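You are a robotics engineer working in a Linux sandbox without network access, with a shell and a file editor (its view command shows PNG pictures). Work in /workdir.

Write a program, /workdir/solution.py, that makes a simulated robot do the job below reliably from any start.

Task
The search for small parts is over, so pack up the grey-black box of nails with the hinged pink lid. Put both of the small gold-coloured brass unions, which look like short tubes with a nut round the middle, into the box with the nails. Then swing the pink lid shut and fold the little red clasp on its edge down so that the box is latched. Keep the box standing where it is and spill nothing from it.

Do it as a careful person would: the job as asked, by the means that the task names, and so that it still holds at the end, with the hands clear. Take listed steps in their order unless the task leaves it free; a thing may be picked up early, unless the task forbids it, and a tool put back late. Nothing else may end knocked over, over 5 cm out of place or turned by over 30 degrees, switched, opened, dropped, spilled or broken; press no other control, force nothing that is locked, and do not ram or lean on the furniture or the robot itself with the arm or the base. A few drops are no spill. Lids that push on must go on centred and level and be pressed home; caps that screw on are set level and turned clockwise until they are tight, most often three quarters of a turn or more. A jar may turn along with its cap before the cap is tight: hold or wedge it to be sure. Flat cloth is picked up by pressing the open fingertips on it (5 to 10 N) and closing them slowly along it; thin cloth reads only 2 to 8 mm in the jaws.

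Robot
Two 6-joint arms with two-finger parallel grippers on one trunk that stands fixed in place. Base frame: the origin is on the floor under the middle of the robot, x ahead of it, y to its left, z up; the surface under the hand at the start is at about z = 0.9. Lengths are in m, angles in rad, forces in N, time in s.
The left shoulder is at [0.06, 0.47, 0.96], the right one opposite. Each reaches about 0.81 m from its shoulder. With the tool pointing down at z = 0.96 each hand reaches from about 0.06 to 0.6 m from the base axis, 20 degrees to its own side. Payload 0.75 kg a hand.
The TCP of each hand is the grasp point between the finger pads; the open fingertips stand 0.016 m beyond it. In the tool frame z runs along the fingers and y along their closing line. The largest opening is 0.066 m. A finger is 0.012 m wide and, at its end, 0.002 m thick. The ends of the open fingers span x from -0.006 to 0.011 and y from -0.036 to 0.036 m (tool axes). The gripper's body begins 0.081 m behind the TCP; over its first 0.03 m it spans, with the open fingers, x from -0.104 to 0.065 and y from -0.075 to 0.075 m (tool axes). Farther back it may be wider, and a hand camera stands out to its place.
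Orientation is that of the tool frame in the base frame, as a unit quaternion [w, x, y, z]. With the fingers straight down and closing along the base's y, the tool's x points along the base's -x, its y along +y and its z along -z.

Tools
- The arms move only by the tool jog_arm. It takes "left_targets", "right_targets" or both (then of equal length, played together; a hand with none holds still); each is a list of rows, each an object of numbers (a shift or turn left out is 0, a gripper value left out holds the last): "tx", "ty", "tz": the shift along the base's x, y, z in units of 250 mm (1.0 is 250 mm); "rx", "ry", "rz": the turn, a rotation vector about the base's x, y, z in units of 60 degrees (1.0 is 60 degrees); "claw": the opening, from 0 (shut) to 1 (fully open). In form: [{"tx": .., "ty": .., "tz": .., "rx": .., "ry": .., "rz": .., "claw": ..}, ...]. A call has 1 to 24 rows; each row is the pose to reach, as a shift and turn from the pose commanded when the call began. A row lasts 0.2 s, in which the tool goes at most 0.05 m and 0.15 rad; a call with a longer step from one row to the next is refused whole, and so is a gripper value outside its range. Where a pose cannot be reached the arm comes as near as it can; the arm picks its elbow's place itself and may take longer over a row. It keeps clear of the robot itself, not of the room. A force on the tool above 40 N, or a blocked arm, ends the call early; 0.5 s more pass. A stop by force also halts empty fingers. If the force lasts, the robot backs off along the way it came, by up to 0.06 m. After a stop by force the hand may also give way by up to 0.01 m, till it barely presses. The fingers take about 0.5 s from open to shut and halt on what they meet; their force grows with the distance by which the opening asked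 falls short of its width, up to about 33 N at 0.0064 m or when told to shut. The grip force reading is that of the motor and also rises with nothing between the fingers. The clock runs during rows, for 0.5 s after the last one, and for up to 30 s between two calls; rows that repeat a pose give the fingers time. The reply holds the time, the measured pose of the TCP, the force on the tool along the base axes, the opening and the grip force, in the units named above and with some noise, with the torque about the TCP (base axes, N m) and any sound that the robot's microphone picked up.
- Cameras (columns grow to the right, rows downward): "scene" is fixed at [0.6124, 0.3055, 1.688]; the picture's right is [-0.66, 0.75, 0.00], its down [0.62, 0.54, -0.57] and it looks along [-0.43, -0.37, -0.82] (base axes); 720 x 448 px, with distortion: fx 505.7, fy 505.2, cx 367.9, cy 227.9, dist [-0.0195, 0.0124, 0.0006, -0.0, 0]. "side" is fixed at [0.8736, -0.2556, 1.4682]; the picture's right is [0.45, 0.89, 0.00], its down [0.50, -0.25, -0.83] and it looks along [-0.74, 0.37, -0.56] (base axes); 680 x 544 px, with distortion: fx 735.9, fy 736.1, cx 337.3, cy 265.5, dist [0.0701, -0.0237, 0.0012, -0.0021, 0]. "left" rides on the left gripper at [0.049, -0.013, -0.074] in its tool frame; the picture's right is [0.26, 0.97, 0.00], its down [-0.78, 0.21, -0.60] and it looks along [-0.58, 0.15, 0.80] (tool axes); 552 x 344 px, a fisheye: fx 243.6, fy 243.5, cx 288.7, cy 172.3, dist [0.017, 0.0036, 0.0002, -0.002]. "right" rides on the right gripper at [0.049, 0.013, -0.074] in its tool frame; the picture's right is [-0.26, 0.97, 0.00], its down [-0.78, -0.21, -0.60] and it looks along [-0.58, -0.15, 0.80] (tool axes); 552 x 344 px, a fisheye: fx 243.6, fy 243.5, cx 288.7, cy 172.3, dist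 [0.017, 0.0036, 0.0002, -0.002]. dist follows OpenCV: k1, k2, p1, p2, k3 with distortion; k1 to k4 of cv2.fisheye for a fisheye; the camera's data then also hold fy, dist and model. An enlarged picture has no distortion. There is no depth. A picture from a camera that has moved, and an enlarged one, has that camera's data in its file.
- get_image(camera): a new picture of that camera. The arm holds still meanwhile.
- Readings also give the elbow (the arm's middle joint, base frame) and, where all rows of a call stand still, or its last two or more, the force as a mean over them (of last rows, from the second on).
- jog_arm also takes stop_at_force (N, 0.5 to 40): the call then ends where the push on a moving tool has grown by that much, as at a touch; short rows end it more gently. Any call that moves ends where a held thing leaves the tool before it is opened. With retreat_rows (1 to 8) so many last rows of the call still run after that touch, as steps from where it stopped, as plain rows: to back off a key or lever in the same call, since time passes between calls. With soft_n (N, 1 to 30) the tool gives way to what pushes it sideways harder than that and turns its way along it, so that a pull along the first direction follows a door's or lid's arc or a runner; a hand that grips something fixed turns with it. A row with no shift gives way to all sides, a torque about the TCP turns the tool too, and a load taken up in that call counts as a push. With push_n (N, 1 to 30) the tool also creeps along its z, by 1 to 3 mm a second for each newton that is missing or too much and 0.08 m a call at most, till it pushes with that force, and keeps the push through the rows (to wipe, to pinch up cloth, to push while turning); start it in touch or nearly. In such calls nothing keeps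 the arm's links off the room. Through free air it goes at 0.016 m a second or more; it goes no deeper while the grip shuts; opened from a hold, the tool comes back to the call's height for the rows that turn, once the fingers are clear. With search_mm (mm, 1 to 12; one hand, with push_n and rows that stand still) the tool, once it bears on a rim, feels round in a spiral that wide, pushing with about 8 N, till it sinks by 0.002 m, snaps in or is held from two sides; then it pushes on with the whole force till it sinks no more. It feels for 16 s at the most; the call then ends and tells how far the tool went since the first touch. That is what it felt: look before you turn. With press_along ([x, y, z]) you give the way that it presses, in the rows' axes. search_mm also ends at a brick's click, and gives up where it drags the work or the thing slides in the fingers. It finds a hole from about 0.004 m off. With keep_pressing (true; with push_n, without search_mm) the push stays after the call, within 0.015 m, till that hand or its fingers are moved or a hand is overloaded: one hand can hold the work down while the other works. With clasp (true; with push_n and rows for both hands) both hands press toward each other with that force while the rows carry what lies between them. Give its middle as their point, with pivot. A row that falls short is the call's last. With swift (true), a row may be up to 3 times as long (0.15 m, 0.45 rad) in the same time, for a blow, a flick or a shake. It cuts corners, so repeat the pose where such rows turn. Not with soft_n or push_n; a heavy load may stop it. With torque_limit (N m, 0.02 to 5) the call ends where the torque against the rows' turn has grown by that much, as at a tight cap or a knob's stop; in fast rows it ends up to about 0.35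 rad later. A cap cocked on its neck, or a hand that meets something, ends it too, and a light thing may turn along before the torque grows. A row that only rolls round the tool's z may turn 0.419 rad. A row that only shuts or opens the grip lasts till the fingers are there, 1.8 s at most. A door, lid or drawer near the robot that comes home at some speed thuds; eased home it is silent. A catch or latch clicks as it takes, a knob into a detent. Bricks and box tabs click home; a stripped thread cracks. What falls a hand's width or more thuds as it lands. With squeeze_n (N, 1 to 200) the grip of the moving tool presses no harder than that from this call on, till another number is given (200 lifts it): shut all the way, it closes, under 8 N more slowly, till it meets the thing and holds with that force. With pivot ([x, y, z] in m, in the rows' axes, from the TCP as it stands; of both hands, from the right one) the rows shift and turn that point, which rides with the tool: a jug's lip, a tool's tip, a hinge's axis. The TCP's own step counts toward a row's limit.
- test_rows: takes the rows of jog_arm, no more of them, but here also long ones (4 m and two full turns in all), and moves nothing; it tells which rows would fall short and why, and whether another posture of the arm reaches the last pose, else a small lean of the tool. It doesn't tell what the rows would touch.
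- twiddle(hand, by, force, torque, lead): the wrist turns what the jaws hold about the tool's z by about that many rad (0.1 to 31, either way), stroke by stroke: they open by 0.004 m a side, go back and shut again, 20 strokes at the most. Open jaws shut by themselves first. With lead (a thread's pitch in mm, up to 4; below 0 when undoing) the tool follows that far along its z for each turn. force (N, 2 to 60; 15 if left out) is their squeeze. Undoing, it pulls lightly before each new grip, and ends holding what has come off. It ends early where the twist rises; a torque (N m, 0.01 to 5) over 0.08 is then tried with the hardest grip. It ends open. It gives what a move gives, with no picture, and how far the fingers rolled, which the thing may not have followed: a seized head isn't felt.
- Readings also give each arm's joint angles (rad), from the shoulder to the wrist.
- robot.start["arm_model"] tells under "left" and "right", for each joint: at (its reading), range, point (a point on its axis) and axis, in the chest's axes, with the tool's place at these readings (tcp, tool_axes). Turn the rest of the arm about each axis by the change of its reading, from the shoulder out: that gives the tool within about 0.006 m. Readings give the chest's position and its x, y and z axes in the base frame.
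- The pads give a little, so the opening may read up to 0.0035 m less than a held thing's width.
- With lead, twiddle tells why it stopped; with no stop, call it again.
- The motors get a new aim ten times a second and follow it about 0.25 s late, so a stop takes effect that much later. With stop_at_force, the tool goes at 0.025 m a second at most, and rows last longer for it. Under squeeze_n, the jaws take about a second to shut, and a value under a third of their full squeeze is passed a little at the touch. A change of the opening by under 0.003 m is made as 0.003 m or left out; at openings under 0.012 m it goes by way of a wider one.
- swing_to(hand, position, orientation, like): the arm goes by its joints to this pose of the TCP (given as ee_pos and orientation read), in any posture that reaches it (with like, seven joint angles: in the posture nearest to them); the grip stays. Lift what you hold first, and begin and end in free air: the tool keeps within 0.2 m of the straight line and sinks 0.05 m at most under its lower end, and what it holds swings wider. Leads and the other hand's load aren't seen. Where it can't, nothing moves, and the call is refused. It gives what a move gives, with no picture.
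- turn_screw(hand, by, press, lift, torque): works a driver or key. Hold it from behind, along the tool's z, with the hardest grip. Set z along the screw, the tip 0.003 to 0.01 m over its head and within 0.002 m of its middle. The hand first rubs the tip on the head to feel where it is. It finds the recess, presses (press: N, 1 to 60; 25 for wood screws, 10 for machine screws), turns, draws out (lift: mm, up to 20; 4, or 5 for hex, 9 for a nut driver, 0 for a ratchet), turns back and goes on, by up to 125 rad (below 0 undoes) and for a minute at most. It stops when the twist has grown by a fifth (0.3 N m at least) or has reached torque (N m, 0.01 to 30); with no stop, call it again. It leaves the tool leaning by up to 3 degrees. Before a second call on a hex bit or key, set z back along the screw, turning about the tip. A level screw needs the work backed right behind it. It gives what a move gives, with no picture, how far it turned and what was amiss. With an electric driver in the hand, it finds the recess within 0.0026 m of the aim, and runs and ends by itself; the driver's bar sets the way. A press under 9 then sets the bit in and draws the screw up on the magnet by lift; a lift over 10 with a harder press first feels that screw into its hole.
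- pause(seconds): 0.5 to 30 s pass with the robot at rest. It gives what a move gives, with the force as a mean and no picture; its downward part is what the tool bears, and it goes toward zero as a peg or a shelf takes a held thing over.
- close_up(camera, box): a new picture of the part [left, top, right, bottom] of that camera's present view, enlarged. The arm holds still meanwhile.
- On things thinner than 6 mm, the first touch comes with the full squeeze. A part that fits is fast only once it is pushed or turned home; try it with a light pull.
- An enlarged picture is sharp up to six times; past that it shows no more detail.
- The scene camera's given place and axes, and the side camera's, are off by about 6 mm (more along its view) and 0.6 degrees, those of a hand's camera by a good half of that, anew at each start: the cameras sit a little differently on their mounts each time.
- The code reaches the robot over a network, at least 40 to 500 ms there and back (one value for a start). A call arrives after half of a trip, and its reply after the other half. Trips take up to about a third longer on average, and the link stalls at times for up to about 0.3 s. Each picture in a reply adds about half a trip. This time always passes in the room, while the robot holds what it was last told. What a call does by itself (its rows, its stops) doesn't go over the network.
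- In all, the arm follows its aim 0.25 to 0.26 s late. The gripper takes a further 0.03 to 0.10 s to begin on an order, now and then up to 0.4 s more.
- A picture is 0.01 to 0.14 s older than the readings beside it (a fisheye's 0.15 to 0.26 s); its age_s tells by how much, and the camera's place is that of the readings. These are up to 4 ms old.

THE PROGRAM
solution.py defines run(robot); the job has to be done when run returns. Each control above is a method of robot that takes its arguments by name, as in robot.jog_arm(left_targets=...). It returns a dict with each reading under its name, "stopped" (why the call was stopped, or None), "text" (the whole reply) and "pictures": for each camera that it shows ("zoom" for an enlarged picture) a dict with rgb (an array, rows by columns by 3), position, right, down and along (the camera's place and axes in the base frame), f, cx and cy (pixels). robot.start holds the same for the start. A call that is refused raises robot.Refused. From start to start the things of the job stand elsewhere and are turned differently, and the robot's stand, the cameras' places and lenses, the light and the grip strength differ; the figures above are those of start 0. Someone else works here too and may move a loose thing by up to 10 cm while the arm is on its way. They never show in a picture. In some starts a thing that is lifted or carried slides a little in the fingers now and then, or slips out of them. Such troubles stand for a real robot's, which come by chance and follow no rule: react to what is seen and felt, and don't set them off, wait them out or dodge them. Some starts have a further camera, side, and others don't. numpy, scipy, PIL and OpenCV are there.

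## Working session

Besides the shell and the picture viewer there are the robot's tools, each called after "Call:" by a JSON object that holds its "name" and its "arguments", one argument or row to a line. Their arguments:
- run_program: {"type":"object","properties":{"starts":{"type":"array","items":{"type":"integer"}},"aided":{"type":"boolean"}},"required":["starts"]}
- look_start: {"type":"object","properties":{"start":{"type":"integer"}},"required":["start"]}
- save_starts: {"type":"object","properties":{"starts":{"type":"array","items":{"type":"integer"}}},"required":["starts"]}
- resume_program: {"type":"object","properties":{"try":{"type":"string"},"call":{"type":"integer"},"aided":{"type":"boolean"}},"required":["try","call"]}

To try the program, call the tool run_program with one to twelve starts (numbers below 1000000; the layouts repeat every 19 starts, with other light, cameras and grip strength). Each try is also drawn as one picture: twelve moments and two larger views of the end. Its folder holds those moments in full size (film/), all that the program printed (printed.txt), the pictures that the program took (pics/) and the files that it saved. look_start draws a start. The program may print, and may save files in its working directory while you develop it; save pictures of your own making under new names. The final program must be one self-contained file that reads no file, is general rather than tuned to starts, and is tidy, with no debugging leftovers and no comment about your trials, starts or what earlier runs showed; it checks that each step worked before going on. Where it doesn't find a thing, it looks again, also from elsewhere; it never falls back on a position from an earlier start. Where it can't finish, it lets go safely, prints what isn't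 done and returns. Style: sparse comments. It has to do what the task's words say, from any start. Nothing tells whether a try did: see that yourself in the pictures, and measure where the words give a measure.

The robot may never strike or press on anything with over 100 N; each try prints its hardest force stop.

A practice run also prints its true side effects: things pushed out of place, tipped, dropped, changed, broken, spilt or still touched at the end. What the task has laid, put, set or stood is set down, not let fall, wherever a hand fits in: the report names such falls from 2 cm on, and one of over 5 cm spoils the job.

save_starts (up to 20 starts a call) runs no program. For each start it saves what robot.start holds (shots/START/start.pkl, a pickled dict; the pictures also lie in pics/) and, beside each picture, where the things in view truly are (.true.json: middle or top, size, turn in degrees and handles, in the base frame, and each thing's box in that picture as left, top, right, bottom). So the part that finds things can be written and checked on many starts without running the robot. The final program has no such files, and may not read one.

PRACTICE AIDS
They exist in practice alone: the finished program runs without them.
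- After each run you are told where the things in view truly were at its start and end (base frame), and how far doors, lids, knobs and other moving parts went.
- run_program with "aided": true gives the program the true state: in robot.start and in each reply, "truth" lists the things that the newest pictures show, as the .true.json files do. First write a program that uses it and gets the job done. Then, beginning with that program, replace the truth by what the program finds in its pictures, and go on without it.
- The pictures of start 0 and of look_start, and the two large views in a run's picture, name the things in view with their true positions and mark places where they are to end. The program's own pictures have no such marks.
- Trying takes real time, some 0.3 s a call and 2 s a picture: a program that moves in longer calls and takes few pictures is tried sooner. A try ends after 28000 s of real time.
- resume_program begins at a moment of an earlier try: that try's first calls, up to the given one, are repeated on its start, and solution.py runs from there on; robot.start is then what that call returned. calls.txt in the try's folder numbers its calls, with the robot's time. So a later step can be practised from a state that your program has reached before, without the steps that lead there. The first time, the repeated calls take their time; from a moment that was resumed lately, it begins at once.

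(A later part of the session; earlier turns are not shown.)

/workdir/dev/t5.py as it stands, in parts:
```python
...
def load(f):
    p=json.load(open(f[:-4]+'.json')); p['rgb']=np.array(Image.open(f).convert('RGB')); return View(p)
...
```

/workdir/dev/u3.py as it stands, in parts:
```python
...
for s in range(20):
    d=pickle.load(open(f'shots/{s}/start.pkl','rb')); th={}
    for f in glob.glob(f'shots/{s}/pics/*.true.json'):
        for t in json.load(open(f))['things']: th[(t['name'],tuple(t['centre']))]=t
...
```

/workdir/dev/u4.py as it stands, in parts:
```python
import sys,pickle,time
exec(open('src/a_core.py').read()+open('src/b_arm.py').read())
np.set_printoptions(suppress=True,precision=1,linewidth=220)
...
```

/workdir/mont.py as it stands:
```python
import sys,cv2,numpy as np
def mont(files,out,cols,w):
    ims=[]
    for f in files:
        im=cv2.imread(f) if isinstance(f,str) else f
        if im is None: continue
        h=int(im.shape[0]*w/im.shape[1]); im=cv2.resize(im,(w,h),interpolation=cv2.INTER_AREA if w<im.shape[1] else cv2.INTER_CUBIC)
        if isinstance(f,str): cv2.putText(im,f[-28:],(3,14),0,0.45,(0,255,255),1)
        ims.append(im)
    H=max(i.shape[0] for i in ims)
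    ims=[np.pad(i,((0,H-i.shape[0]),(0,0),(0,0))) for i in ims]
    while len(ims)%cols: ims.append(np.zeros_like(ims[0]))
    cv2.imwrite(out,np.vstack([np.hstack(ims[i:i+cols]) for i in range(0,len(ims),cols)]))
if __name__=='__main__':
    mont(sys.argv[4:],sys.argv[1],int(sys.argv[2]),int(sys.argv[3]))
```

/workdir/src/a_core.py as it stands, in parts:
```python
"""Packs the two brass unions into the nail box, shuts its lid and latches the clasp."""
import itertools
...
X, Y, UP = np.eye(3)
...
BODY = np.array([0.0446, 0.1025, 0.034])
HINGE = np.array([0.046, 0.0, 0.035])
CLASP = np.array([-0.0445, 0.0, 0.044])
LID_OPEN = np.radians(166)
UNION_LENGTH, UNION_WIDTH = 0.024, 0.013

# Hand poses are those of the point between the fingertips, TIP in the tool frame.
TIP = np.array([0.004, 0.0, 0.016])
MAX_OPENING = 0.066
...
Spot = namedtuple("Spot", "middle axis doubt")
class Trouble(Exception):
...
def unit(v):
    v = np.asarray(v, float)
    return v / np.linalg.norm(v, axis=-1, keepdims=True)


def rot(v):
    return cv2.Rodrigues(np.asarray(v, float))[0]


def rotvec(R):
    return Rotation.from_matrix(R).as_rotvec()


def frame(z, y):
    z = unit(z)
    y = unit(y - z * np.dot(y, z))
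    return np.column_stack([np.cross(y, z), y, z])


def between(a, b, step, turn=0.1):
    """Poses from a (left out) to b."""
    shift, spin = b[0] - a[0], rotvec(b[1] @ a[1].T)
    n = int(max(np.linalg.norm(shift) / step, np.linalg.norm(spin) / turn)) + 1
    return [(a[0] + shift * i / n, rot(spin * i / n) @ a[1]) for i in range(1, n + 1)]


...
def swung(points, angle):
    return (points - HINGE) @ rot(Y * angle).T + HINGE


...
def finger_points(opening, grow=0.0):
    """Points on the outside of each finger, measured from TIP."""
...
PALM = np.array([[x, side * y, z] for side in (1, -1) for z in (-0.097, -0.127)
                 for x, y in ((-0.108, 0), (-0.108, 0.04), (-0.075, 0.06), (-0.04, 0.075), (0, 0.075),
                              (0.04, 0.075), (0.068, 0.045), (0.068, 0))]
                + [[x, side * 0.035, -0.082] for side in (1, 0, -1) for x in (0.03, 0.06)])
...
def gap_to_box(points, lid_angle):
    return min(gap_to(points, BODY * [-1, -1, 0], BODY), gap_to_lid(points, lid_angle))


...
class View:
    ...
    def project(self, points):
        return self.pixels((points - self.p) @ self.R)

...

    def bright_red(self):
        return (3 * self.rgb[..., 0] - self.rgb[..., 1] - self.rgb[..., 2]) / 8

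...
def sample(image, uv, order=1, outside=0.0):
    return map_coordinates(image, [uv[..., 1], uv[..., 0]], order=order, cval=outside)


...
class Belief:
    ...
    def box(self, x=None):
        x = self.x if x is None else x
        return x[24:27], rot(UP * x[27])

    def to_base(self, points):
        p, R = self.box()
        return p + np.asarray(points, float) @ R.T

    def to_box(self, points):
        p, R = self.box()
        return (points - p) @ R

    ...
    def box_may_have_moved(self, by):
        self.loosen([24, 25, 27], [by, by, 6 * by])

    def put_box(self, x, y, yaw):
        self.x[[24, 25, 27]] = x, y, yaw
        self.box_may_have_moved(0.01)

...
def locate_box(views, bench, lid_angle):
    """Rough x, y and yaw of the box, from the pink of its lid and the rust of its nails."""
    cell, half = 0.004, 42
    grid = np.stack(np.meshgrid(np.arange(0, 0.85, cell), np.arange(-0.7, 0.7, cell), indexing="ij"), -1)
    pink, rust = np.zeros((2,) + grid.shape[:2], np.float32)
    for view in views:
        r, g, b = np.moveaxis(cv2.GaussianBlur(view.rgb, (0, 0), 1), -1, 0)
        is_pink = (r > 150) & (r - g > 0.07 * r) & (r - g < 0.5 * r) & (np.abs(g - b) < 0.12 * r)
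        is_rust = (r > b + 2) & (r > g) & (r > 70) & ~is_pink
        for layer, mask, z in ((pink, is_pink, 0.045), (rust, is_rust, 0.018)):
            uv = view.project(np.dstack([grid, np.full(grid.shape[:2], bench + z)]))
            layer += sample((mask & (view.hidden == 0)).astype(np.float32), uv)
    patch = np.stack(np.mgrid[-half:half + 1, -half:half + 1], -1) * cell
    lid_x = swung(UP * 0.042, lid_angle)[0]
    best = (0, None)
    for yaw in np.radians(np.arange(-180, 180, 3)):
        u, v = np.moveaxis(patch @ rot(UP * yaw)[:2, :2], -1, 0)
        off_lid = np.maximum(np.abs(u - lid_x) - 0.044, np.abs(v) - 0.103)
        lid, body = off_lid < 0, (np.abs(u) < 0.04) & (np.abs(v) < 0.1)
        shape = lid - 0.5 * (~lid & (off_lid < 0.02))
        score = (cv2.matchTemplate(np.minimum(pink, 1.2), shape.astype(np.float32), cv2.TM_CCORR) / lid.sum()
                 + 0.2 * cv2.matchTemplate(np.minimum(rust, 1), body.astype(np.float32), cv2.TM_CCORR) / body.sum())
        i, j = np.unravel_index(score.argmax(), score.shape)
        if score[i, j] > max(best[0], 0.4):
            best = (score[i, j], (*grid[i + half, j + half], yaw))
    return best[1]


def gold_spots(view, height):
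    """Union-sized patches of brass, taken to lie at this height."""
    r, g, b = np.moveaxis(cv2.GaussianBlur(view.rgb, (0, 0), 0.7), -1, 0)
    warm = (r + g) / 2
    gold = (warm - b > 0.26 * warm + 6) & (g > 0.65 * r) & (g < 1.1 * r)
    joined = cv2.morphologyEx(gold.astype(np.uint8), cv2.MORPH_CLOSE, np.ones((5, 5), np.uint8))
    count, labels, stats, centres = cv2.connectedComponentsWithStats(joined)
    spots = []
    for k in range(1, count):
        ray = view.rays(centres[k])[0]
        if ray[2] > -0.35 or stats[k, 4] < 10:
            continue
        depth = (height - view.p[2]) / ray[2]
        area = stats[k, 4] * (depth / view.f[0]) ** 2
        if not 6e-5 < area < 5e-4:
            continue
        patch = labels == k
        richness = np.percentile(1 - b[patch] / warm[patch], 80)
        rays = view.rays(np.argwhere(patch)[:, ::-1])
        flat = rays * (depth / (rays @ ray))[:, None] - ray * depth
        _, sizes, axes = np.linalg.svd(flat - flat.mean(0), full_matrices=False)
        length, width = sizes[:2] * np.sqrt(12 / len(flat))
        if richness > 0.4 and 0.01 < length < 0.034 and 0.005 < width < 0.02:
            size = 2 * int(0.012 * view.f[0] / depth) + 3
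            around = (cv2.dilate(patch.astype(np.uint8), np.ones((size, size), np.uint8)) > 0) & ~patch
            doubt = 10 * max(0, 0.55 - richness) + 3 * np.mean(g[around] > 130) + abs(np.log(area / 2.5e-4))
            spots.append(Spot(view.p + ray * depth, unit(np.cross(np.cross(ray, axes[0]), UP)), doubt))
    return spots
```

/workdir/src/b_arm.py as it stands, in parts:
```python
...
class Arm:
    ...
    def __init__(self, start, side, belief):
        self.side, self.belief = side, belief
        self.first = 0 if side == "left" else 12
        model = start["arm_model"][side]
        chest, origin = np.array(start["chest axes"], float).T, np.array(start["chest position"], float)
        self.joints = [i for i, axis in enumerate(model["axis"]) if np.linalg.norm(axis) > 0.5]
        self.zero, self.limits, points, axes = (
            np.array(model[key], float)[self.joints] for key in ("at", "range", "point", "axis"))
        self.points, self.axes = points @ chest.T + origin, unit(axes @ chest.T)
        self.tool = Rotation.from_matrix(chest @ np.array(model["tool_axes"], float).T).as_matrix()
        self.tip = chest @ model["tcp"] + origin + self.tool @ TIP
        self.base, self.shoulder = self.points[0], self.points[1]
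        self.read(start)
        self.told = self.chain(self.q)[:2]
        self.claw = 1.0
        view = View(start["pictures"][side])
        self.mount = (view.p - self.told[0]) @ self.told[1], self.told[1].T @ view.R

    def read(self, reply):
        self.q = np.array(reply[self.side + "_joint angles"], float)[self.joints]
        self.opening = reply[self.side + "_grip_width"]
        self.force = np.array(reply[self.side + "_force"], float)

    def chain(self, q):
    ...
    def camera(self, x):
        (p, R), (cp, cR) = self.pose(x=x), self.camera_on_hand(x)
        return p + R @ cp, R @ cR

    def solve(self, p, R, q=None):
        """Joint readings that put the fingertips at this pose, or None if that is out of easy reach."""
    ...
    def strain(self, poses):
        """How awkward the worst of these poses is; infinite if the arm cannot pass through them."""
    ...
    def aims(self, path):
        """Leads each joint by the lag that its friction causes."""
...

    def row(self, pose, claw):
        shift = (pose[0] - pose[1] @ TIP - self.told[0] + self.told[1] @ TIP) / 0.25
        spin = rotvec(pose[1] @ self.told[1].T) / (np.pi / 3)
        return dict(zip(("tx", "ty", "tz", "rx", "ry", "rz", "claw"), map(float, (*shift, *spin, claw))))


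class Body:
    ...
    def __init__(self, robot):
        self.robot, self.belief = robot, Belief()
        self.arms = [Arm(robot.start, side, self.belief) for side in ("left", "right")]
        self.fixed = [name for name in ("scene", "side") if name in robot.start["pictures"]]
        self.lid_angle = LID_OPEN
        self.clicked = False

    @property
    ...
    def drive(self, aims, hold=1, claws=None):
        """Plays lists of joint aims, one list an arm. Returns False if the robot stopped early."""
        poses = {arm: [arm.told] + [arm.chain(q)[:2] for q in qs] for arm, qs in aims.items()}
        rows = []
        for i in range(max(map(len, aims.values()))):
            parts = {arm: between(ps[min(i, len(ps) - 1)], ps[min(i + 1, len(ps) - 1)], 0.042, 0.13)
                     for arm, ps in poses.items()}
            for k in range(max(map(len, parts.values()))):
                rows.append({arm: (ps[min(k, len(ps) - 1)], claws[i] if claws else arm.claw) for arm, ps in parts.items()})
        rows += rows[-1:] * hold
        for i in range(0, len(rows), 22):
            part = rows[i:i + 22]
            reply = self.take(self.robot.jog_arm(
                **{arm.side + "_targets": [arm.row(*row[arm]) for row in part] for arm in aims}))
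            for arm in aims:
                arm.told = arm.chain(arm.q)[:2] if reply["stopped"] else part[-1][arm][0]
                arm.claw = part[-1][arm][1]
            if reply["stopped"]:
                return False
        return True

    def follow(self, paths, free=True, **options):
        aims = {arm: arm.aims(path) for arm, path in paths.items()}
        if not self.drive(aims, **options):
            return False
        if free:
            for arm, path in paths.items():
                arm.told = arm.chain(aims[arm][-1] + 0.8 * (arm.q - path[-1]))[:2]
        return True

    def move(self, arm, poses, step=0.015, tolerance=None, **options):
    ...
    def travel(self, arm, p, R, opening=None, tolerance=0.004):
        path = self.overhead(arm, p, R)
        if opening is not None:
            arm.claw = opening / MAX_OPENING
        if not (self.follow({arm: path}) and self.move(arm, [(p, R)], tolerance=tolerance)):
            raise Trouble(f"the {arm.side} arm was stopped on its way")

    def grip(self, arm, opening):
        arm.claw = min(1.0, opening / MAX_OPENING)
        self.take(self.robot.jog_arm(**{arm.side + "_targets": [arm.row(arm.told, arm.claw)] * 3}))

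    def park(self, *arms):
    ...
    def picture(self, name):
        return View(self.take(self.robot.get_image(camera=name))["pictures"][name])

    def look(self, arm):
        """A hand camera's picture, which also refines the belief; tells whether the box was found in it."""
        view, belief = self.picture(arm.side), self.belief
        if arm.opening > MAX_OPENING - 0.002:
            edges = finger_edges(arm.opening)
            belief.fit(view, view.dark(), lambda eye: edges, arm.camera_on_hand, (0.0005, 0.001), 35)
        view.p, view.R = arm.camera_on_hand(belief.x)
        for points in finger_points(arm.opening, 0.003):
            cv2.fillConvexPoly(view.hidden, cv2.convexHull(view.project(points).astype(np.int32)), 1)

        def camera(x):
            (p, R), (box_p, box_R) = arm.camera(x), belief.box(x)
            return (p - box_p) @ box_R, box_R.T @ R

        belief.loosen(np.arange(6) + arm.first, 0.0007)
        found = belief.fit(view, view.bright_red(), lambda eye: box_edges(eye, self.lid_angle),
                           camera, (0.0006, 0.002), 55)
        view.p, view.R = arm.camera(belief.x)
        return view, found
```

```bash
cd /workdir; python3 - <<'E'
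s=open('src/a_core.py').read()
s=s.replace('''    def bright_red(self):''','''    def colours(self, blur):
        return np.moveaxis(cv2.GaussianBlur(self.rgb, (0, 0), blur), -1, 0)

    def pink(self):
        r, g, b = self.colours(1)
        return (r > 150) & (r - g > 0.07 * r) & (r - g < 0.5 * r) & (np.abs(g - b) < 0.12 * r)

    def share(self, mask, points):
        """The part of these points, among those in sight, that falls on the mask."""
        uv = self.project(points)
        in_sight = sample(self.hidden, uv, 0, 1) == 0
        return sample(mask.astype(np.uint8), uv, 0)[in_sight].sum() / (in_sight.sum() + 3)

    def bright_red(self):''')
s=s.replace('''        r, g, b = np.moveaxis(cv2.GaussianBlur(view.rgb, (0, 0), 1), -1, 0)
        is_pink = (r > 150) & (r - g > 0.07 * r) & (r - g < 0.5 * r) & (np.abs(g - b) < 0.12 * r)
''','''        (r, g, b), is_pink = view.colours(1), view.pink()
''')
s=s.replace("    r, g, b = np.moveaxis(cv2.GaussianBlur(view.rgb, (0, 0), 0.7), -1, 0)\n","    r, g, b = view.colours(0.7)\n")
s=s.replace("layer += sample((mask & (view.hidden == 0)).astype(np.float32), uv)","layer += sample(mask.astype(np.float32), uv)")
s=s.replace("UNION_LENGTH, UNION_WIDTH = 0.024, 0.013\n","UNION_LENGTH, UNION_WIDTH = 0.024, 0.013\nCARRY_HEIGHT = 0.048\n")
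open('src/a_core.py','w').write(s)
s=open('src/b_arm.py').read()
s=s.replace('''        self.told = self.chain(self.q)[:2]
        self.claw = 1.0
''','''        self.aim, self.told, self.claw = self.q, self.chain(self.q)[:2], 1.0
''')
s=s.replace('''    def row(self, pose, claw):''','''    def assume(self, aim):
        self.aim, self.told = aim, self.chain(aim)[:2]

    def row(self, pose, claw):''')
s=s.replace('''            for arm in aims:
                arm.told = arm.chain(arm.q)[:2] if reply["stopped"] else part[-1][arm][0]
                arm.claw = part[-1][arm][1]
            if reply["stopped"]:
                return False
        return True
''','''            for arm in aims:
                arm.aim, (arm.told, arm.claw) = aims[arm][-1], part[-1][arm]
                if reply["stopped"]:
                    arm.assume(arm.q)
            if reply["stopped"]:
                return False
        return True
''')
s=s.replace("arm.told = arm.chain(aims[arm][-1] + 0.8 * (arm.q - path[-1]))[:2]","arm.assume(arm.aim + 0.8 * (arm.q - path[-1]))")
s=s.replace('''        for points in finger_points(arm.opening, 0.003):
            cv2.fillConvexPoly(view.hidden, cv2.convexHull(view.project(points).astype(np.int32)), 1)
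''','''        for points in finger_points(arm.opening, 0.003):
            cv2.fillConvexPoly(view.hidden, cv2.convexHull(view.project(points).astype(np.int32)), 1)
        view.p, view.R = arm.camera(belief.x)
        top = np.array(list(itertools.product(np.linspace(-0.03, 0.03, 7), np.linspace(-0.08, 0.08, 17), [0.048])))
        for angle in (0, LID_OPEN):
            if self.lid_touched and view.share(view.pink(), belief.to_base(swung(top, angle))) > 0.6:
                self.lid_angle = angle
''')
s=s.replace("        self.lid_angle = LID_OPEN\n        self.clicked = False\n","        self.lid_angle, self.lid_touched, self.clicked = LID_OPEN, False, False\n")
open('src/b_arm.py','w').write(s)
E
cat > src/c_job.py <<'E'

# ---------------------------------------------------------------- the job

def cheapest(options, extra_cost):
    """The option with the lowest total, from (cost, option) pairs; extra_cost is slow and never negative."""
    best, lowest = None, np.inf
    for cost, option in sorted(options, key=lambda pair: pair[0]):
        if cost >= lowest:
            break
        cost += extra_cost(option)
        if cost < lowest:
            best, lowest = option, cost
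    return best, lowest


def leaning(arm, p, yaw, tilt):
    """A hand that points down, tilted away from its shoulder; at yaw 0 its camera faces the shoulder."""
    sideways = unit(np.cross(UP, p - arm.base))
    return rot(-sideways * tilt) @ frame(-UP, rot(UP * yaw) @ sideways)


class Job(Body):
    def __init__(self, robot):
        super().__init__(robot)
        self.inside, self.delivered = [], 0

    def hand_points(self, p, R, opening):
        return [self.belief.to_box(p + points @ R.T) for points in (np.vstack(finger_points(opening)), PALM)]

    def crowding(self, poses, opening, gap=gap_to_box):
        """Cost of the hand's nearness to the bench and the box; infinite if it would touch."""
        worst = 0.0
        for p, R in poses:
            fingers, palm = self.hand_points(p, R, opening)
            room = min(gap(fingers, self.lid_angle), gap_to_box(palm, self.lid_angle) - 0.006, palm[:, 2].min() - 0.018)
            if room < 0.003:
                return np.inf
            worst = max(worst, 100 * (0.014 - room))
        return worst

    def nearest_arm(self, p):
        return min(self.arms, key=lambda arm: np.linalg.norm(arm.shoulder - p))

    def other(self, arm):
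        return self.arms[arm is self.arms[0]]

    def in_box(self, p, margin=0.0):
        return np.all(np.abs(self.belief.to_box(p)[:2]) < BODY[:2] - margin)

    # Finding things

    def viewpoint(self, arm, target, distance, closing=None):
        options = []
        for yaw, tilt in itertools.product(np.radians(range(-120, 121, 15)), np.radians(range(0, 51, 5))):
            R = leaning(arm, target, yaw, tilt)
            off = 0.1 * abs(yaw) if closing is None else 1 - R[:, 1] @ closing
            options.append((tilt + off, (target - distance * R[:, 2], R)))
        return cheapest(options, lambda pose: arm.strain([pose]) + self.crowding([pose], MAX_OPENING))[0]

    def find_box(self, views=()):
        views = list(views) + [self.picture(name) for name in self.fixed]
        for angle in (self.lid_angle, LID_OPEN):
            found = locate_box(views, self.bench, angle)
            if found is not None:
                x, y, yaw = found
                if angle == 0 and np.cos(yaw - self.belief.x[27]) < 0:
                    yaw += np.pi
                self.belief.put_box(x, y, yaw)
                return True
        return False

    def study_box(self, arm, distance=0.13, ahead=0.015):
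        """Looks at the box from above, and searches for it anew if it is not where it was."""
        self.park(self.other(arm))
        for attempt in range(4):
            target = self.belief.to_base([ahead, 0, 0.03])
            pose = self.viewpoint(arm, target, distance + 0.025 * attempt, self.belief.box()[1] @ Y)
            if pose is not None:
                self.travel(arm, *pose, MAX_OPENING, tolerance=None)
                view, found = self.look(arm)
                if found:
                    return view
            if attempt == 0:
                self.belief.box_may_have_moved(0.008)
            else:
                self.park(arm)
                self.find_box()
        raise Trouble(f"the {arm.side} hand's camera cannot make out the box")

    def count_inside(self, arm):
        view = self.study_box(arm, ahead=0.0)
        self.inside = [s.middle for s in gold_spots(view, self.bench + 0.018) if self.in_box(s.middle, 0.002)]

    def loose_spots(self, view, doubt):
        spots = [s for s in gold_spots(view, self.bench + 0.006) if s.doubt < doubt and not self.in_box(s.middle)]
        return [s for s in spots if np.linalg.norm(s.middle - self.belief.box()[0]) < 0.5]

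    def leads(self):
        """Places where a union may lie: first by the fixed cameras, then by a sweep with the hands."""
        self.park(*self.arms)
        spots = [s for name in self.fixed for s in self.loose_spots(self.picture(name), 3)]
        yield from sorted(spots, key=lambda s: s.doubt + 3 * np.linalg.norm(s.middle - self.belief.box()[0]))
        for y, x in itertools.product((0.17, -0.17, 0, 0.33, -0.33), (-0.05, 0.11)):
            target = self.belief.box()[0] + [x, y, 0]
            arm = self.nearest_arm(target)
            pose = self.viewpoint(arm, target, 0.2, Y)
            if pose is not None:
                self.park(self.other(arm))
                self.travel(arm, *pose, MAX_OPENING, tolerance=None)
                yield from self.loose_spots(self.look(arm)[0], 2)

    def spot_near(self, arm, p, within):
        spots = [s for s in self.loose_spots(self.look(arm)[0], 2.5) if np.linalg.norm(s.middle - p) < within]
        return min(spots, key=lambda s: np.linalg.norm(s.middle - p) + 0.01 * s.doubt, default=None)

    def find_union(self):
        tried = []
        for lead in self.leads():
            arm = self.nearest_arm(lead.middle)
            pose = self.viewpoint(arm, lead.middle, 0.11)
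            if pose is None or any(np.linalg.norm(lead.middle - p) < 0.015 for p in tried):
                continue
            tried.append(lead.middle)
            self.park(self.other(arm))
            self.travel(arm, *pose, MAX_OPENING, tolerance=None)
            spot = self.spot_near(arm, lead.middle, 0.14)
            if spot is not None and spot.doubt < 1.5:
                return spot
        return None

    # The unions

    def grasp_poses(self, spot, R):
        z = R[:, 2]
        p = spot.middle + 0.0045 * z / -z[2]
        p[2] = self.bench + 0.0015 + 0.005 * abs(R[2, 0]) + 0.012 * abs(R[2, 1])
        return (p + z * (self.bench + CARRY_HEIGHT - p[2]) / z[2], R), (p, R)

    def plan_grasp(self, spot, current=None):
        options = []
        for arm, quarter, skew, tilt, lean, spare in itertools.product(
                self.arms, range(4), (0, 0.2, -0.2), np.radians(range(-45, 21, 5)), (0, 0.12, -0.12), (0.022, 0.012)):
            R = frame(-UP, rot(UP * (quarter * np.pi / 2 + skew)) @ spot.axis) @ rot(Y * tilt) @ rot(X * lean)
            lengthwise = quarter % 2 == 0
            cost = tilt ** 2 + 0.7 * lengthwise + 1.5 * abs(skew) + 4 * abs(lean) + 60 * (0.022 - spare)
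            if current is not None:
                cost += 0.5 * np.linalg.norm(R - current.pose()[1]) if arm is current else 1.5
            if np.linalg.norm(spot.middle - 0.216 * R[:, 2] - arm.shoulder) < 0.575:
                options.append((cost, (arm, R, spare + (UNION_LENGTH if lengthwise else UNION_WIDTH))))

        def extra_cost(option):
            arm, R, opening = option
            hover, low = self.grasp_poses(spot, R)
            cost = self.crowding([hover] + between(hover, low, 0.02), opening)
            return cost + arm.strain([hover, low]) if cost < np.inf else cost

        return cheapest(options, extra_cost)[0]

    def pick(self, spot):
        """Returns the arm that holds the union, or None."""
        arm = None
        for _ in range(4):
            plan = self.plan_grasp(spot, arm)
            if plan is None:
                raise Trouble("a union lies where no hand can take it")
            arm, R, opening = plan
            self.park(self.other(arm))
            hover = self.grasp_poses(spot, R)[0]
            self.travel(arm, *hover, opening)
            before, spot = spot, self.spot_near(arm, spot.middle, 0.14)
            if spot is None:
                return None
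            if np.linalg.norm(spot.middle - before.middle) < 0.008 and abs(spot.axis @ before.axis) > 0.97:
                break
        else:
            return None
        hover, low = self.grasp_poses(spot, R)
        near = (low[0] + 0.3 * (hover[0] - low[0]), R)
        if self.move(arm, [hover, near], 0.01, 0.002) and self.move(arm, [low], 0.004, free=False):
            for _ in range(2):
                if np.linalg.norm(arm.pose()[0] - low[0]) > 0.002:
                    arm.assume(arm.aim + 0.8 * (arm.q - arm.solve(*low, arm.q)))
                    self.move(arm, [low], 0.004, free=False)
            self.grip(arm, 0)
            if self.holds(arm) and self.move(arm, [hover], 0.008, 0.004) and self.holds(arm):
                return arm
        self.let_go(arm, opening)
        return None

    def holds(self, arm):
        return 0.004 < arm.opening < UNION_LENGTH + 0.005

    def let_go(self, arm, opening):
        self.grip(arm, opening)
        p, R = arm.pose()
        rise = self.bench + CARRY_HEIGHT + 0.01 - p[2]
        if rise > 0:
            self.move(arm, [(p + R[:, 2] * rise / R[2, 2], R)], 0.01)

    def plan_drop(self, arm):
        """A low way from here into the box that passes beside the lid."""
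        (p0, R0), belief = arm.pose(), self.belief
        x0, y0, _ = belief.to_box(p0)
        beside = np.sign(y0) * (BODY[1] + 0.045)
        routes = ((0, []), (0.2, [[0, beside, CARRY_HEIGHT]]),
                  (0.4, [[x0, beside, CARRY_HEIGHT], [0, beside, CARRY_HEIGHT]]),
                  (5, [[x0, y0, 0.09], [0, 0, 0.09]]))
        options = []
        for y in (-0.035, 0.035):
            p = belief.to_base([-0.004, y, 0.019])
            taken = sum(max(0, 0.045 - np.linalg.norm((p - q)[:2])) for q in self.inside)
            for yaw, tilt in itertools.product(np.radians(range(-150, 151, 15)), np.radians(range(0, 41, 5))):
                R = leaning(arm, p, yaw, tilt)
                for detour, vias in routes:
                    cost = 200 * taken + 2 * abs(y - y0) + detour + tilt ** 2 + 0.5 * np.linalg.norm(R - R0)
                    options.append((cost, (p, R, vias)))

        def poses(option):
            p, R, vias = option
            points = [belief.to_base(via) for via in vias] + [p + R[:, 2] * (self.bench + CARRY_HEIGHT - p[2]) / R[2, 2]]
            spin = rotvec(R @ R0.T) / len(points)
            return [(point, rot(spin * (i + 1)) @ R0) for i, point in enumerate(points)] + [(p, R)]

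        def extra_cost(option):
            way = [(p0, R0)] + poses(option)
            if arm.strain(way[-1:]) == np.inf:
                return np.inf
            way = [pose for a, b in zip(way, way[1:]) for pose in between(a, b, 0.02, 0.3)]
            cost = self.crowding(way, arm.opening + 0.012, gap_to_lid)
            return cost + arm.strain([(p0, R0)] + way) if cost < np.inf else cost

        option = cheapest(options, extra_cost)[0]
        return option and poses(option)

    def deliver(self, arm):
        way, width = self.plan_drop(arm), arm.opening
        if way is None:
            p, R = arm.pose()
            self.move(arm, [(p - UP * (p[2] - self.bench - 0.006), R)], 0.006, free=False)
            self.let_go(arm, width + 0.012)
            raise Trouble("there is no way to carry a union into the box")
        if self.move(arm, way[:-1], 0.015, 0.004) and self.holds(arm):
            self.move(arm, way[-1:], 0.005, free=False)
        self.delivered += bool(self.in_box(arm.pose()[0], 0.012))
        self.let_go(arm, width + 0.012)

    def pack(self):
        for _ in range(10):
            if len(self.inside) >= 2:
                return
            spot = self.find_union()
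            if spot is None:
                break
            arm = self.pick(spot)
            if arm is not None:
                self.deliver(arm)
                self.count_inside(arm)
        if len(self.inside) < 2 and (spot is not None or self.delivered < 2):
            raise Trouble(f"only {len(self.inside)} of the two unions got into the box")

    # The lid

    def lid_sweep(self, side, dip, swing):
        """Poses and openings that take one end of the lid loosely between the fingers and carry it over."""
        box_R = self.belief.box()[1]
        inward = rot(UP * swing * side) @ (-side * Y)
        z, raised = inward * np.cos(dip) - UP * np.sin(dip), inward * np.sin(dip) + UP * np.cos(dip)
        level = side * np.cross(raised, z) * -1
        # Bearing of the working fingertip from the hinge, roll, opening, and which finger works.
        keys = np.array([[196, 50, 0.052, 1], [140, 30, 0.042, 1], [95, 0, 0.032, 1], [55, -15, 0.032, -1], [7, -50, 0.052, -1]])
        poses, openings = [], []
        for s in np.linspace(0, len(keys) - 1, 33):
            bearing, roll, opening, finger = (np.interp(s, range(len(keys)), column) for column in keys.T)
            apart = level * np.cos(np.radians(roll)) - raised * np.sin(np.radians(roll))
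            tip = swung(HINGE - 0.067 * X, np.radians(bearing)) + side * Y * (BODY[1] - 0.011)
            poses.append((self.belief.to_base(tip - finger * apart * opening / 2), box_R @ frame(z, side * apart)))
            openings.append(opening)
        return poses, openings, box_R @ (side * Y)

    def plan_lid(self):
        options = [(abs(dip - 0.75) + abs(swing), (arm, side, dip, swing)) for arm, side, dip, swing
                   in itertools.product(self.arms, (1, -1), (0.65, 0.75, 0.85), (0, 0.2, -0.2, 0.4))]
        return cheapest(options, lambda option: option[0].strain(self.lid_sweep(*option[1:])[0][::4]))[0]

    def shut_lid(self):
        for _ in range(3):
            plan = self.plan_lid()
            if plan is None:
                break
            arm = plan[0]
            self.study_box(arm)
            poses, openings, outward = self.lid_sweep(*plan[1:])
            (p, R), (p1, R1) = poses[0], poses[-1]
            self.travel(arm, p + 0.045 * outward + 0.015 * UP, R, openings[0], 0.003)
            self.lid_touched = True
            if self.move(arm, [(p + 0.02 * outward, R)], 0.008, 0.002) and self.move(arm, [(p, R)], 0.005):
                path = [arm.q]
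                for pose in poses:
                    q = arm.solve(*pose, path[-1])
                    path.append(path[-1] if q is None else q)
                if self.follow({arm: path[1:]}, claws=[opening / MAX_OPENING for opening in openings]):
                    self.move(arm, [(p1, R1)], 0.004, 0.002)
            p, R = arm.pose()
            self.move(arm, [(p + 0.018 * outward, R)], 0.003)
            self.move(arm, [(p + 0.045 * outward + 0.015 * UP, R)])
            self.belief.box_may_have_moved(0.004)
            self.study_box(arm, ahead=0.0)
            if self.lid_angle == 0:
                return
        raise Trouble("the lid is not shut")

    # The clasp

    def plan_press(self, arm, point, push, least_lean):
        """Orientation of shut fingers whose very tip presses on this point of the box, and their offset from it."""
        box_R, fingers = self.belief.box()[1], np.vstack(finger_points(0))
        side = np.sign((arm.base - self.other(arm).base) @ box_R[:, 1])
        options = []
        for ahead, aside, roll in itertools.product(*map(np.radians, (range(20, 51, 5), range(10, 56, 5), range(0, 360, 15)))):
            R = frame(push * np.tan(ahead) - side * Y * np.tan(aside) - UP, X) @ rot(UP * roll)
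            points = fingers @ R.T
            ends = points[fingers[:, 2] == 0]
            lead = ends[ends @ push > (ends @ push).max() - 0.0015].mean(0)
            lead += push * ((ends - lead) @ push).max()
            higher = points[points[:, 2] > lead[2] + 0.012] - lead
            lean = np.arctan2(-higher @ push, higher[:, 2]).min()
            if lean > least_lean:
                cost = (1 + R[2, 2]) + 0.5 * abs(R[:, 0] @ push) + 0.5 * (lean - least_lean)
                options.append((cost, (box_R @ R, box_R @ lead)))

        def extra_cost(option):
            pose = (self.belief.to_base(point) - option[1], option[0])
            cost = self.crowding([pose], 0, lambda *_: np.inf)
            return cost + 2 * arm.strain([pose]) if cost < np.inf else cost

        return cheapest(options, extra_cost)

    def press_clasp(self, height):
        """One hand backs the box up from behind while the other folds the clasp and presses it home."""
        front, back = np.array([-BODY[0] - 0.003, 0, height]), np.array([BODY[0], 0, height])
        plans = [(arm, self.plan_press(arm, front, X, 0.25), self.plan_press(self.other(arm), back, -X, 0.08))
                 for arm in self.arms]
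        pusher, (pushing, cost), (backing, more) = min(plans, key=lambda plan: plan[1][1] + plan[2][1])
        if cost + more == np.inf:
            raise Trouble("the hands cannot reach both the clasp and the back of the box")
        backer = self.other(pusher)
        plan = {pusher: pushing, backer: backing}

        def at(arm, point):
            return self.belief.to_base(point) - plan[arm][1], plan[arm][0]

        self.study_box(pusher, ahead=-0.01)
        self.study_box(backer, ahead=0.0)
        self.travel(backer, *at(backer, back + [0.018, 0, 0.045]), 0)
        self.move(backer, [at(backer, back + 0.007 * X)], 0.008, 0.002)
        self.move(backer, [at(backer, back + 0.001 * X)], 0.003)
        arc = [CLASP + rot(Y * angle) @ [-0.003, 0, -0.017] for angle in np.radians([85, 60, 40, 20])]
        self.travel(pusher, *at(pusher, arc[0] + 0.025 * UP), 0)
        self.move(pusher, [at(pusher, arc[0] + 0.005 * UP)], 0.008, 0.002)
        self.clicked = False
        self.move(pusher, [at(pusher, point) for point in arc + [front - 0.005 * X]], 0.003, free=False)
        goals = {pusher: pusher.solve(*at(pusher, front + 0.004 * X), pusher.q),
                 backer: backer.solve(*at(backer, back - 0.003 * X), backer.q)}
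        for _ in range(14):
            if self.clicked or max(np.linalg.norm(arm.force) for arm in goals) > 36:
                break
            if not self.drive({arm: [arm.aim + s * (goal - arm.q) for s in (0.3, 0.6, 0.9)] for arm, goal in goals.items()}):
                break
            self.note()
        self.drive({arm: [arm.aim + s * (arm.q - arm.aim) for s in np.linspace(0.15, 1, 7)] for arm in goals})
        self.follow({pusher: pusher.path([at(pusher, front + [-0.03, 0, 0.005]), at(pusher, front + [-0.035, 0, 0.06])], 0.008),
                     backer: backer.path([at(backer, back + [0.025, 0, 0.005]), at(backer, back + [0.025, 0, 0.06])], 0.008)})
        self.belief.box_may_have_moved(0.006)
        return pusher

    def note(self):
        pass

    def latch(self):
        for height in (0.024, 0.022, 0.026):
            arm = self.press_clasp(height)
            self.study_box(arm, 0.1, -0.03)
            if self.clicked:
                return
        raise Trouble("the clasp is not latched")

    def work(self):
        self.park(*self.arms)
        if not self.find_box([View(self.robot.start["pictures"][name]) for name in self.fixed]):
            raise Trouble("the box was not found")
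        for arm in self.arms:
            self.study_box(arm, 0.18)
        self.pack()
        self.shut_lid()
        self.latch()


def run(robot):
    job = Job(robot)
    try:
        job.work()
        print("Both unions are in the box, and the box is shut and latched.")
    except Trouble as trouble:
        print("Not finished:", trouble)
    job.park(*job.arms)
E
cat > dev/u5.py <<'E'
import sys,pickle,time,json,glob
exec(open('src/a_core.py').read()+open('src/b_arm.py').read()+open('src/c_job.py').read())
np.set_printoptions(suppress=True,precision=2,linewidth=220)
done=set()
for s in range(19):
    st=pickle.load(open(f'shots/{s}/start.pkl','rb')); th={}
    for f in glob.glob(f'shots/{s}/pics/*.true.json'):
        for t in json.load(open(f))['things']: th[(t['name'],tuple(t['centre']))]=t
    b=[np.array(c) for n,c in th if n=='nail box'][0]
    class F: start=st
    J=Job(F); J.belief.put_box(b[0],b[1],0)
    for (n,c),t in th.items():
        if n!='brass union': continue
        t0=time.time(); sp=Spot(np.array(c),rot(UP*np.radians(t['yaw']))@X,0); pl=J.plan_grasp(sp); v=J.viewpoint(J.nearest_arm(sp.middle),sp.middle,0.11)
        if pl is None: print(s,c,'NONE'); continue
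        arm,R,op=pl; h,l=J.grasp_poses(sp,R); arm.q=arm.solve(*h); arm.opening=0.012; w=J.plan_drop(arm)
        print(s,c[:2],arm.side[0],'tilt',np.degrees(np.arccos(-R[2,2])).round(),'lean',R[2,1].round(2),'along',abs(R[:,1]@sp.axis).round(2),'op',round(op,3),arm.solve(*l),'drop',w and (len(w),float(np.degrees(np.arccos(-w[-1][1][2,2])).round()),float(np.degrees(np.linalg.norm(rotvec(w[-1][1]@R.T))).round())),w and arm.solve(*w[-1])[2].round(2),v is not None,round(time.time()-t0,1))
    key=tuple(b.round(2))
    if key in done: continue
    done.add(key); p=J.plan_lid(); print('  box',key,'lid',p[0].side,p[1:]); P=J.lid_sweep(*p[1:])[0]; print('   ',[p[0].solve(*P[i]) for i in(0,16,32)])
    for arm in J.arms:
        for d in(0.18,0.13): v=J.viewpoint(arm,J.belief.to_base([0.015,0,0.03]),d,Y); print('    view',arm.side,d,v[0],v[1][:,2],v[1][:,1],arm.solve(*v))
    J.lid_angle=0
    for arm in J.arms:
        for pt,push,ll in(([-0.0476,0,0.024],X,0.25),([0.0446,0,0.024],-X,0.08)):
            o,c=J.plan_press(arm,np.array(pt),push,ll)
            print('    press',arm.side,push[0],round(c,2),*(() if o is None else ('z',o[0][:,2],'x',o[0][:,0],'lead',o[1]*1e3,arm.solve(J.belief.to_base(pt)-o[1],o[0]))))
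E
python3 dev/u5.py
```

```text
0 (0.422, 0.201) l tilt 0.0 lean 0.0 along 0.0 op 0.035 [ 0.64  0.4   1.5  -0.    1.24 -0.44] drop (2, 10.0, 11.0) 1.1 True 0.2
0 (0.323, -0.183) r tilt 0.0 lean 0.0 along 0.0 op 0.035 [ 0.84  0.2   1.79 -0.    1.14 -0.84] drop (2, 0.0, 3.0) 1.18 True 0.2
  box (np.float64(0.36), np.float64(-0.03), np.float64(0.92)) lid right (-1, 0.75, 0)
    [array([0.44, 0.51, 1.46, 0.92, 0.99, 0.68]), array([0.47, 0.23, 1.65, 0.87, 1.02, 1.65]), None]
    view left 0.18 [0.33 0.03 1.09] [ 0.22 -0.36 -0.91] [ 0.26  0.92 -0.3 ] [1.   0.24 1.15 0.   1.31 0.78]
    view left 0.13 [0.34 0.02 1.05] [ 0.22 -0.36 -0.91] [ 0.26  0.92 -0.3 ] [1.   0.31 1.21 0.   1.19 0.78]
    view right 0.18 [ 0.34 -0.08  1.1 ] [ 0.2   0.28 -0.94] [-0.19  0.95  0.24] [0.94 0.19 1.19 0.   1.42 0.78]
    view right 0.13 [ 0.35 -0.06  1.06] [ 0.15  0.21 -0.97] [-0.18  0.97  0.18] [0.94 0.34 1.09 0.   1.45 0.78]
    press left 1.0 0.39 z [ 0.7  -0.12 -0.7 ] x [ 0.    0.98 -0.17] lead [1.14 0.06 0.37] [ 1.37  0.55  1.39 -0.87  1.05  0.26]
    press left -1.0 inf
    press right 1.0 0.4 z [ 0.7   0.12 -0.7 ] x [ 0.   -0.98 -0.17] lead [ 1.14 -0.06  0.37] [ 1.34  0.37  1.69 -0.93  0.95  0.36]
    press right -1.0 1.84 z [-0.43  0.52 -0.74] x [-0.9  -0.25  0.35] lead [-4.52 -1.23  1.75] [0.64 0.8  0.92 0.74 1.49 0.41]
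1 (0.385, 0.223) l tilt 5.0 lean 0.0 along 0.0 op 0.035 [0.6  0.26 1.71 0.09 1.18 1.4 ] drop (2, 10.0, 10.0) 1.14 True 0.3
1 (0.351, -0.216) r tilt 0.0 lean 0.0 along 0.0 op 0.035 [0.71 0.2  1.81 0.   1.14 0.76] drop (2, 0.0, 3.0) 1.19 True 0.2
2 (0.33, 0.119) l tilt 10.0 lean 0.0 along 0.0 op 0.035 [0.83 0.41 1.48 0.16 1.32 1.07] drop (2, 10.0, 16.0) 1.12 True 0.2
2 (0.463, -0.224) r tilt 0.0 lean 0.0 along 0.0 op 0.035 [0.54 0.46 1.39 0.   1.29 0.53] drop (2, 10.0, 13.0) 1.41 True 0.3
3 (0.476, 0.153) l tilt 10.0 lean 0.0 along 0.0 op 0.035 [ 0.71  0.61  1.15 -0.17  1.35  1.39] drop (3, 10.0, 15.0) 1.13 True 0.6
3 (0.324, -0.199) r tilt 0.0 lean 0.0 along 0.0 op 0.035 [ 0.8   0.17  1.84 -0.    1.13 -0.35] drop (2, 0.0, 3.0) 1.18 True 0.2
4 (0.434, 0.201) l tilt 0.0 lean 0.0 along 0.0 op 0.035 [ 0.63  0.43  1.45 -0.    1.26 -0.47] drop (2, 25.0, 26.0) 1.03 True 0.4
4 (0.403, -0.255) r tilt 0.0 lean 0.0 along 0.0 op 0.035 [ 0.57  0.25  1.72 -0.    1.17 -0.55] drop (2, 0.0, 3.0) 1.22 True 0.2
  box (np.float64(0.41), np.float64(-0.08), np.float64(0.92)) lid right (-1, 0.75, 0)
    [array([0.31, 0.6 , 1.3 , 0.88, 1.12, 0.65]), array([0.32, 0.31, 1.53, 0.86, 1.15, 1.58]), array([0.46, 0.08, 2.02, 1.  , 0.9 , 2.3 ])]
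    view left 0.18 [0.37 0.01 1.08] [ 0.32 -0.48 -0.82] [ 0.27  0.87 -0.41] [0.98 0.26 1.24 0.   1.03 0.78]
    view left 0.13 [ 0.38 -0.02  1.04] [ 0.32 -0.48 -0.82] [ 0.27  0.87 -0.41] [0.98 0.37 1.22 0.   0.95 0.78]
    view right 0.18 [ 0.38 -0.13  1.1 ] [ 0.23  0.25 -0.94] [-0.06  0.97  0.24] [0.81 0.16 1.23 0.   1.41 0.78]
    view right 0.13 [ 0.4  -0.1   1.06] [ 0.18  0.19 -0.97] [-0.05  0.98  0.18] [0.81 0.31 1.14 0.   1.43 0.78]
    press left 1.0 0.46 z [ 0.69 -0.19 -0.69] x [ 0.19  0.98 -0.08] lead [ 2.04  4.86 -0.  ] [ 1.29  0.74  1.05 -0.8   1.03 -0.11]
    press left -1.0 inf
    press right 1.0 0.4 z [ 0.7   0.12 -0.7 ] x [ 0.   -0.98 -0.17] lead [ 1.14 -0.06  0.37] [ 1.19  0.28  1.84 -0.98  0.81  0.32]
    press right -1.0 2.91 z [-0.43  0.52 -0.74] x [-0.9  -0.25  0.35] lead [-4.52 -1.23  1.75] [0.52 0.87 0.78 0.72 1.62 0.36]
5 (0.276, 0.144) l tilt 0.0 lean 0.0 along 0.0 op 0.035 [0.98 0.21 1.78 0.   1.15 0.4 ] drop (2, 10.0, 11.0) 1.1 True 0.2
5 (0.411, -0.196) r tilt 0.0 lean 0.0 along 0.0 op 0.035 [ 0.67  0.38  1.54 -0.    1.23 -0.83] drop (2, 0.0, 2.0) 1.18 True 0.2
6 (0.292, 0.22) l tilt 0.0 lean 0.0 along 0.0 op 0.035 [ 0.83  0.07  1.98 -0.    1.09 -0.34] drop (2, 10.0, 11.0) 1.1 True 0.2
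6 (0.318, -0.181) r tilt 10.0 lean 0.0 along 0.0 op 0.035 [ 0.89  0.11  1.93 -0.12  0.96  0.69] drop (2, 5.0, 9.0) 1.3 True 0.2
7 (0.459, 0.125) l tilt 7.0 lean -0.12 along 0.0 op 0.035 [0.68 0.58 1.2  0.07 1.26 1.01] drop (3, 10.0, 5.0) 1.12 True 0.5
7 (0.496, -0.213) r tilt 0.0 lean 0.0 along 0.0 op 0.035 [ 0.54  0.59  1.19 -0.    1.37 -0.55] drop (3, 0.0, 7.0) 1.18 True 0.3
8 (0.295, 0.067) l tilt 0.0 lean 0.0 along 0.0 op 0.035 [ 1.05  0.45  1.42 -0.    1.27 -0.47] drop (2, 20.0, 20.0) 1.08 True 0.3
8 (0.367, -0.244) r tilt 0.0 lean 0.0 along 0.0 op 0.035 [ 0.64  0.18  1.83 -0.    1.13 -1.17] drop (2, 0.0, 6.0) 1.43 True 0.2
  box (np.float64(0.36), np.float64(-0.08), np.float64(0.92)) lid right (-1, 0.75, 0)
    [array([0.34, 0.45, 1.57, 0.93, 1.03, 0.57]), array([0.36, 0.17, 1.75, 0.89, 1.08, 1.55]), None]
    view left 0.18 [ 0.33 -0.    1.09] [ 0.25 -0.43 -0.87] [ 0.31  0.88 -0.35] [1.05 0.28 1.15 0.   1.19 0.78]
    view left 0.13 [ 0.34 -0.02  1.04] [ 0.25 -0.43 -0.87] [ 0.31  0.88 -0.35] [1.05 0.36 1.17 0.   1.09 0.78]
    view right 0.18 [ 0.34 -0.12  1.1 ] [ 0.16  0.2  -0.97] [-0.12  0.98  0.18] [0.89 0.17 1.18 0.   1.53 0.78]
    view right 0.13 [ 0.36 -0.1   1.06] [ 0.11  0.14 -0.98] [-0.12  0.99  0.12] [0.89 0.3  1.13 0.   1.54 0.78]
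    press left 1.0 0.36 z [ 0.7  -0.12 -0.7 ] x [ 0.    0.98 -0.17] lead [1.14 0.06 0.37] [ 1.39  0.73  1.07 -0.82  1.16  0.16]
    press left -1.0 inf
    press right 1.0 0.42 z [ 0.7   0.12 -0.7 ] x [ 0.   -0.98 -0.17] lead [ 1.14 -0.06  0.37] [ 1.31  0.24  1.91 -0.99  0.89  0.42]
    press right -1.0 0.64 z [-0.5   0.5  -0.71] x [-0.22 -0.87 -0.45] lead [-2.46 -4.36 -1.95] [ 0.57  0.73  1.05  0.76  1.57 -0.99]
9 (0.335, 0.156) l tilt 0.0 lean 0.0 along 0.0 op 0.035 [ 0.85  0.29  1.67 -0.    1.19 -0.32] drop (2, 10.0, 11.0) 1.1 True 0.2
9 (0.381, -0.324) r tilt 5.0 lean 0.0 along 0.0 op 0.035 [0.36 0.1  1.94 0.1  1.12 1.32] drop (2, 0.0, 8.0) 1.21 True 0.3
10 (0.556, 0.176) l tilt 35.0 lean 0.0 along 0.2 op 0.035 [ 0.34  0.69  1.11  0.62  1.2  -1.45] drop (2, 25.0, 20.0) 1.03 True 0.5
10 (0.463, -0.251) r tilt 0.0 lean 0.0 along 0.0 op 0.035 [ 0.5   0.42  1.46 -0.    1.26 -0.39] drop (2, 0.0, 5.0) 1.22 True 0.2
11 (0.414, 0.192) l tilt 0.0 lean 0.0 along 0.0 op 0.035 [0.66 0.39 1.52 0.   1.24 1.16] drop (2, 10.0, 11.0) 1.13 True 0.3
11 (0.285, -0.256) r tilt 0.0 lean 0.0 along 0.0 op 0.035 [ 0.77 -0.03  2.1  -0.    1.07 -0.92] drop (2, 0.0, 2.0) 1.18 True 0.2
12 (0.276, 0.006) l tilt 10.0 lean 0.0 along 0.0 op 0.035 [ 1.17  0.5   1.34 -0.11  1.17  0.69] drop (2, 20.0, 12.0) 1.08 True 0.3
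12 (0.407, -0.321) r tilt 5.0 lean 0.0 along 0.0 op 0.035 [ 0.46  0.17  1.85 -0.1   1.13 -1.45] drop (2, 0.0, 5.0) 1.42 True 0.2
13 (0.43, 0.174) l tilt 0.0 lean 0.0 along 0.0 op 0.035 [0.67 0.47 1.38 0.   1.29 0.74] drop (2, 10.0, 10.0) 1.12 True 0.2
13 (0.335, -0.252) r tilt 0.0 lean 0.0 along 0.0 op 0.035 [ 0.67  0.09  1.95 -0.    1.1  -0.37] drop (2, 0.0, 6.0) 1.17 True 0.2
14 (0.444, 0.167) l tilt 0.0 lean 0.0 along 0.0 op 0.035 [0.66 0.52 1.29 0.   1.33 0.42] drop (2, 10.0, 10.0) 1.11 True 0.2
14 (0.283, -0.197) r tilt 0.0 lean 0.0 along 0.0 op 0.035 [0.88 0.1  1.94 0.   1.1  0.44] drop (2, 0.0, 1.0) 1.18 True 0.2
15 (0.487, 0.133) l tilt 15.0 lean 0.0 along 0.0 op 0.035 [ 0.75  0.62  1.15 -0.24  1.25  1.09] drop (3, 10.0, 16.0) 1.12 True 0.6
15 (0.506, -0.137) r tilt 35.0 lean 0.0 along 0.0 op 0.035 [ 0.43  0.72  1.06  0.62  1.36 -1.64] drop (3, 5.0, 33.0) 1.31 True 2.1
16 (0.445, 0.083) l tilt 15.0 lean 0.0 along 0.0 op 0.035 [ 0.87  0.64  1.11 -0.24  1.28  1.17] drop (2, 25.0, 25.0) 1.04 True 0.5
16 (0.453, -0.233) r tilt 0.0 lean 0.0 along 0.0 op 0.035 [ 0.55  0.42  1.46 -0.    1.26 -0.4 ] drop (2, 0.0, 7.0) 1.22 True 0.2
17 (0.276, 0.191) l tilt 0.0 lean 0.0 along 0.0 op 0.035 [ 0.92  0.09  1.95 -0.    1.1  -1.05] drop (2, 10.0, 11.0) 1.11 True 0.3
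17 (0.381, -0.269) r tilt 0.0 lean 0.0 along 0.0 op 0.035 [ 0.57  0.17  1.84 -0.    1.13 -0.62] drop (2, 0.0, 1.0) 1.18 True 0.2
18 (0.543, 0.136) l tilt 35.0 lean 0.0 along 0.0 op 0.035 [ 0.79  0.72  1.07 -0.62  1.19  1.4 ] drop (2, 25.0, 38.0) 1.05 True 0.6
18 (0.441, -0.314) r tilt 0.0 lean 0.0 along 0.0 op 0.035 [0.38 0.27 1.7  0.   1.17 0.97] drop (2, 0.0, 5.0) 1.23 True 0.2
```

```bash
cd /workdir; cat > dev/u6.py <<'E'
import sys,pickle,time,json,glob; sys.path.insert(0,'.')
exec(open('src/a_core.py').read()+open('src/b_arm.py').read()+open('src/c_job.py').read())
from mont import mont
ims=[]
for s,cam,side in((0,'scene','left'),(0,'scene','right'),(5,'scene','right'),(18,'scene','right'),(14,'side','left'),(12,'scene','right')):
    st=pickle.load(open(f'shots/{s}/start.pkl','rb'))
    class F: start=st
    J=Job(F); arm=J.arms[side=='right']; p,R=arm.pose(); v=View(st['pictures'][cam]); c=v.project(p-0.09*R[:,2]); k=v.f[0]/np.linalg.norm(p-v.p)*0.34
    M=np.array([[k/500,0,c[0]-k/2],[0,k/500,c[1]-k/2]]); im=cv2.warpAffine(np.clip(v.rgb[...,::-1]*1.8,0,255).astype(np.uint8),M,(500,500),flags=cv2.WARP_INVERSE_MAP|cv2.INTER_CUBIC)
    for P,col in((PALM,(0,255,0)),(np.vstack(finger_points(0.066)),(0,255,255))):
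        for u in v.project(p+P@R.T): cv2.circle(im,tuple(((u-c+k/2)*500/k).astype(int)),2,col,-1)
    ims.append(im)
mont(ims,'v/a.png',3,500)
E
python3 dev/u6.py
```

```text
(no output)
```

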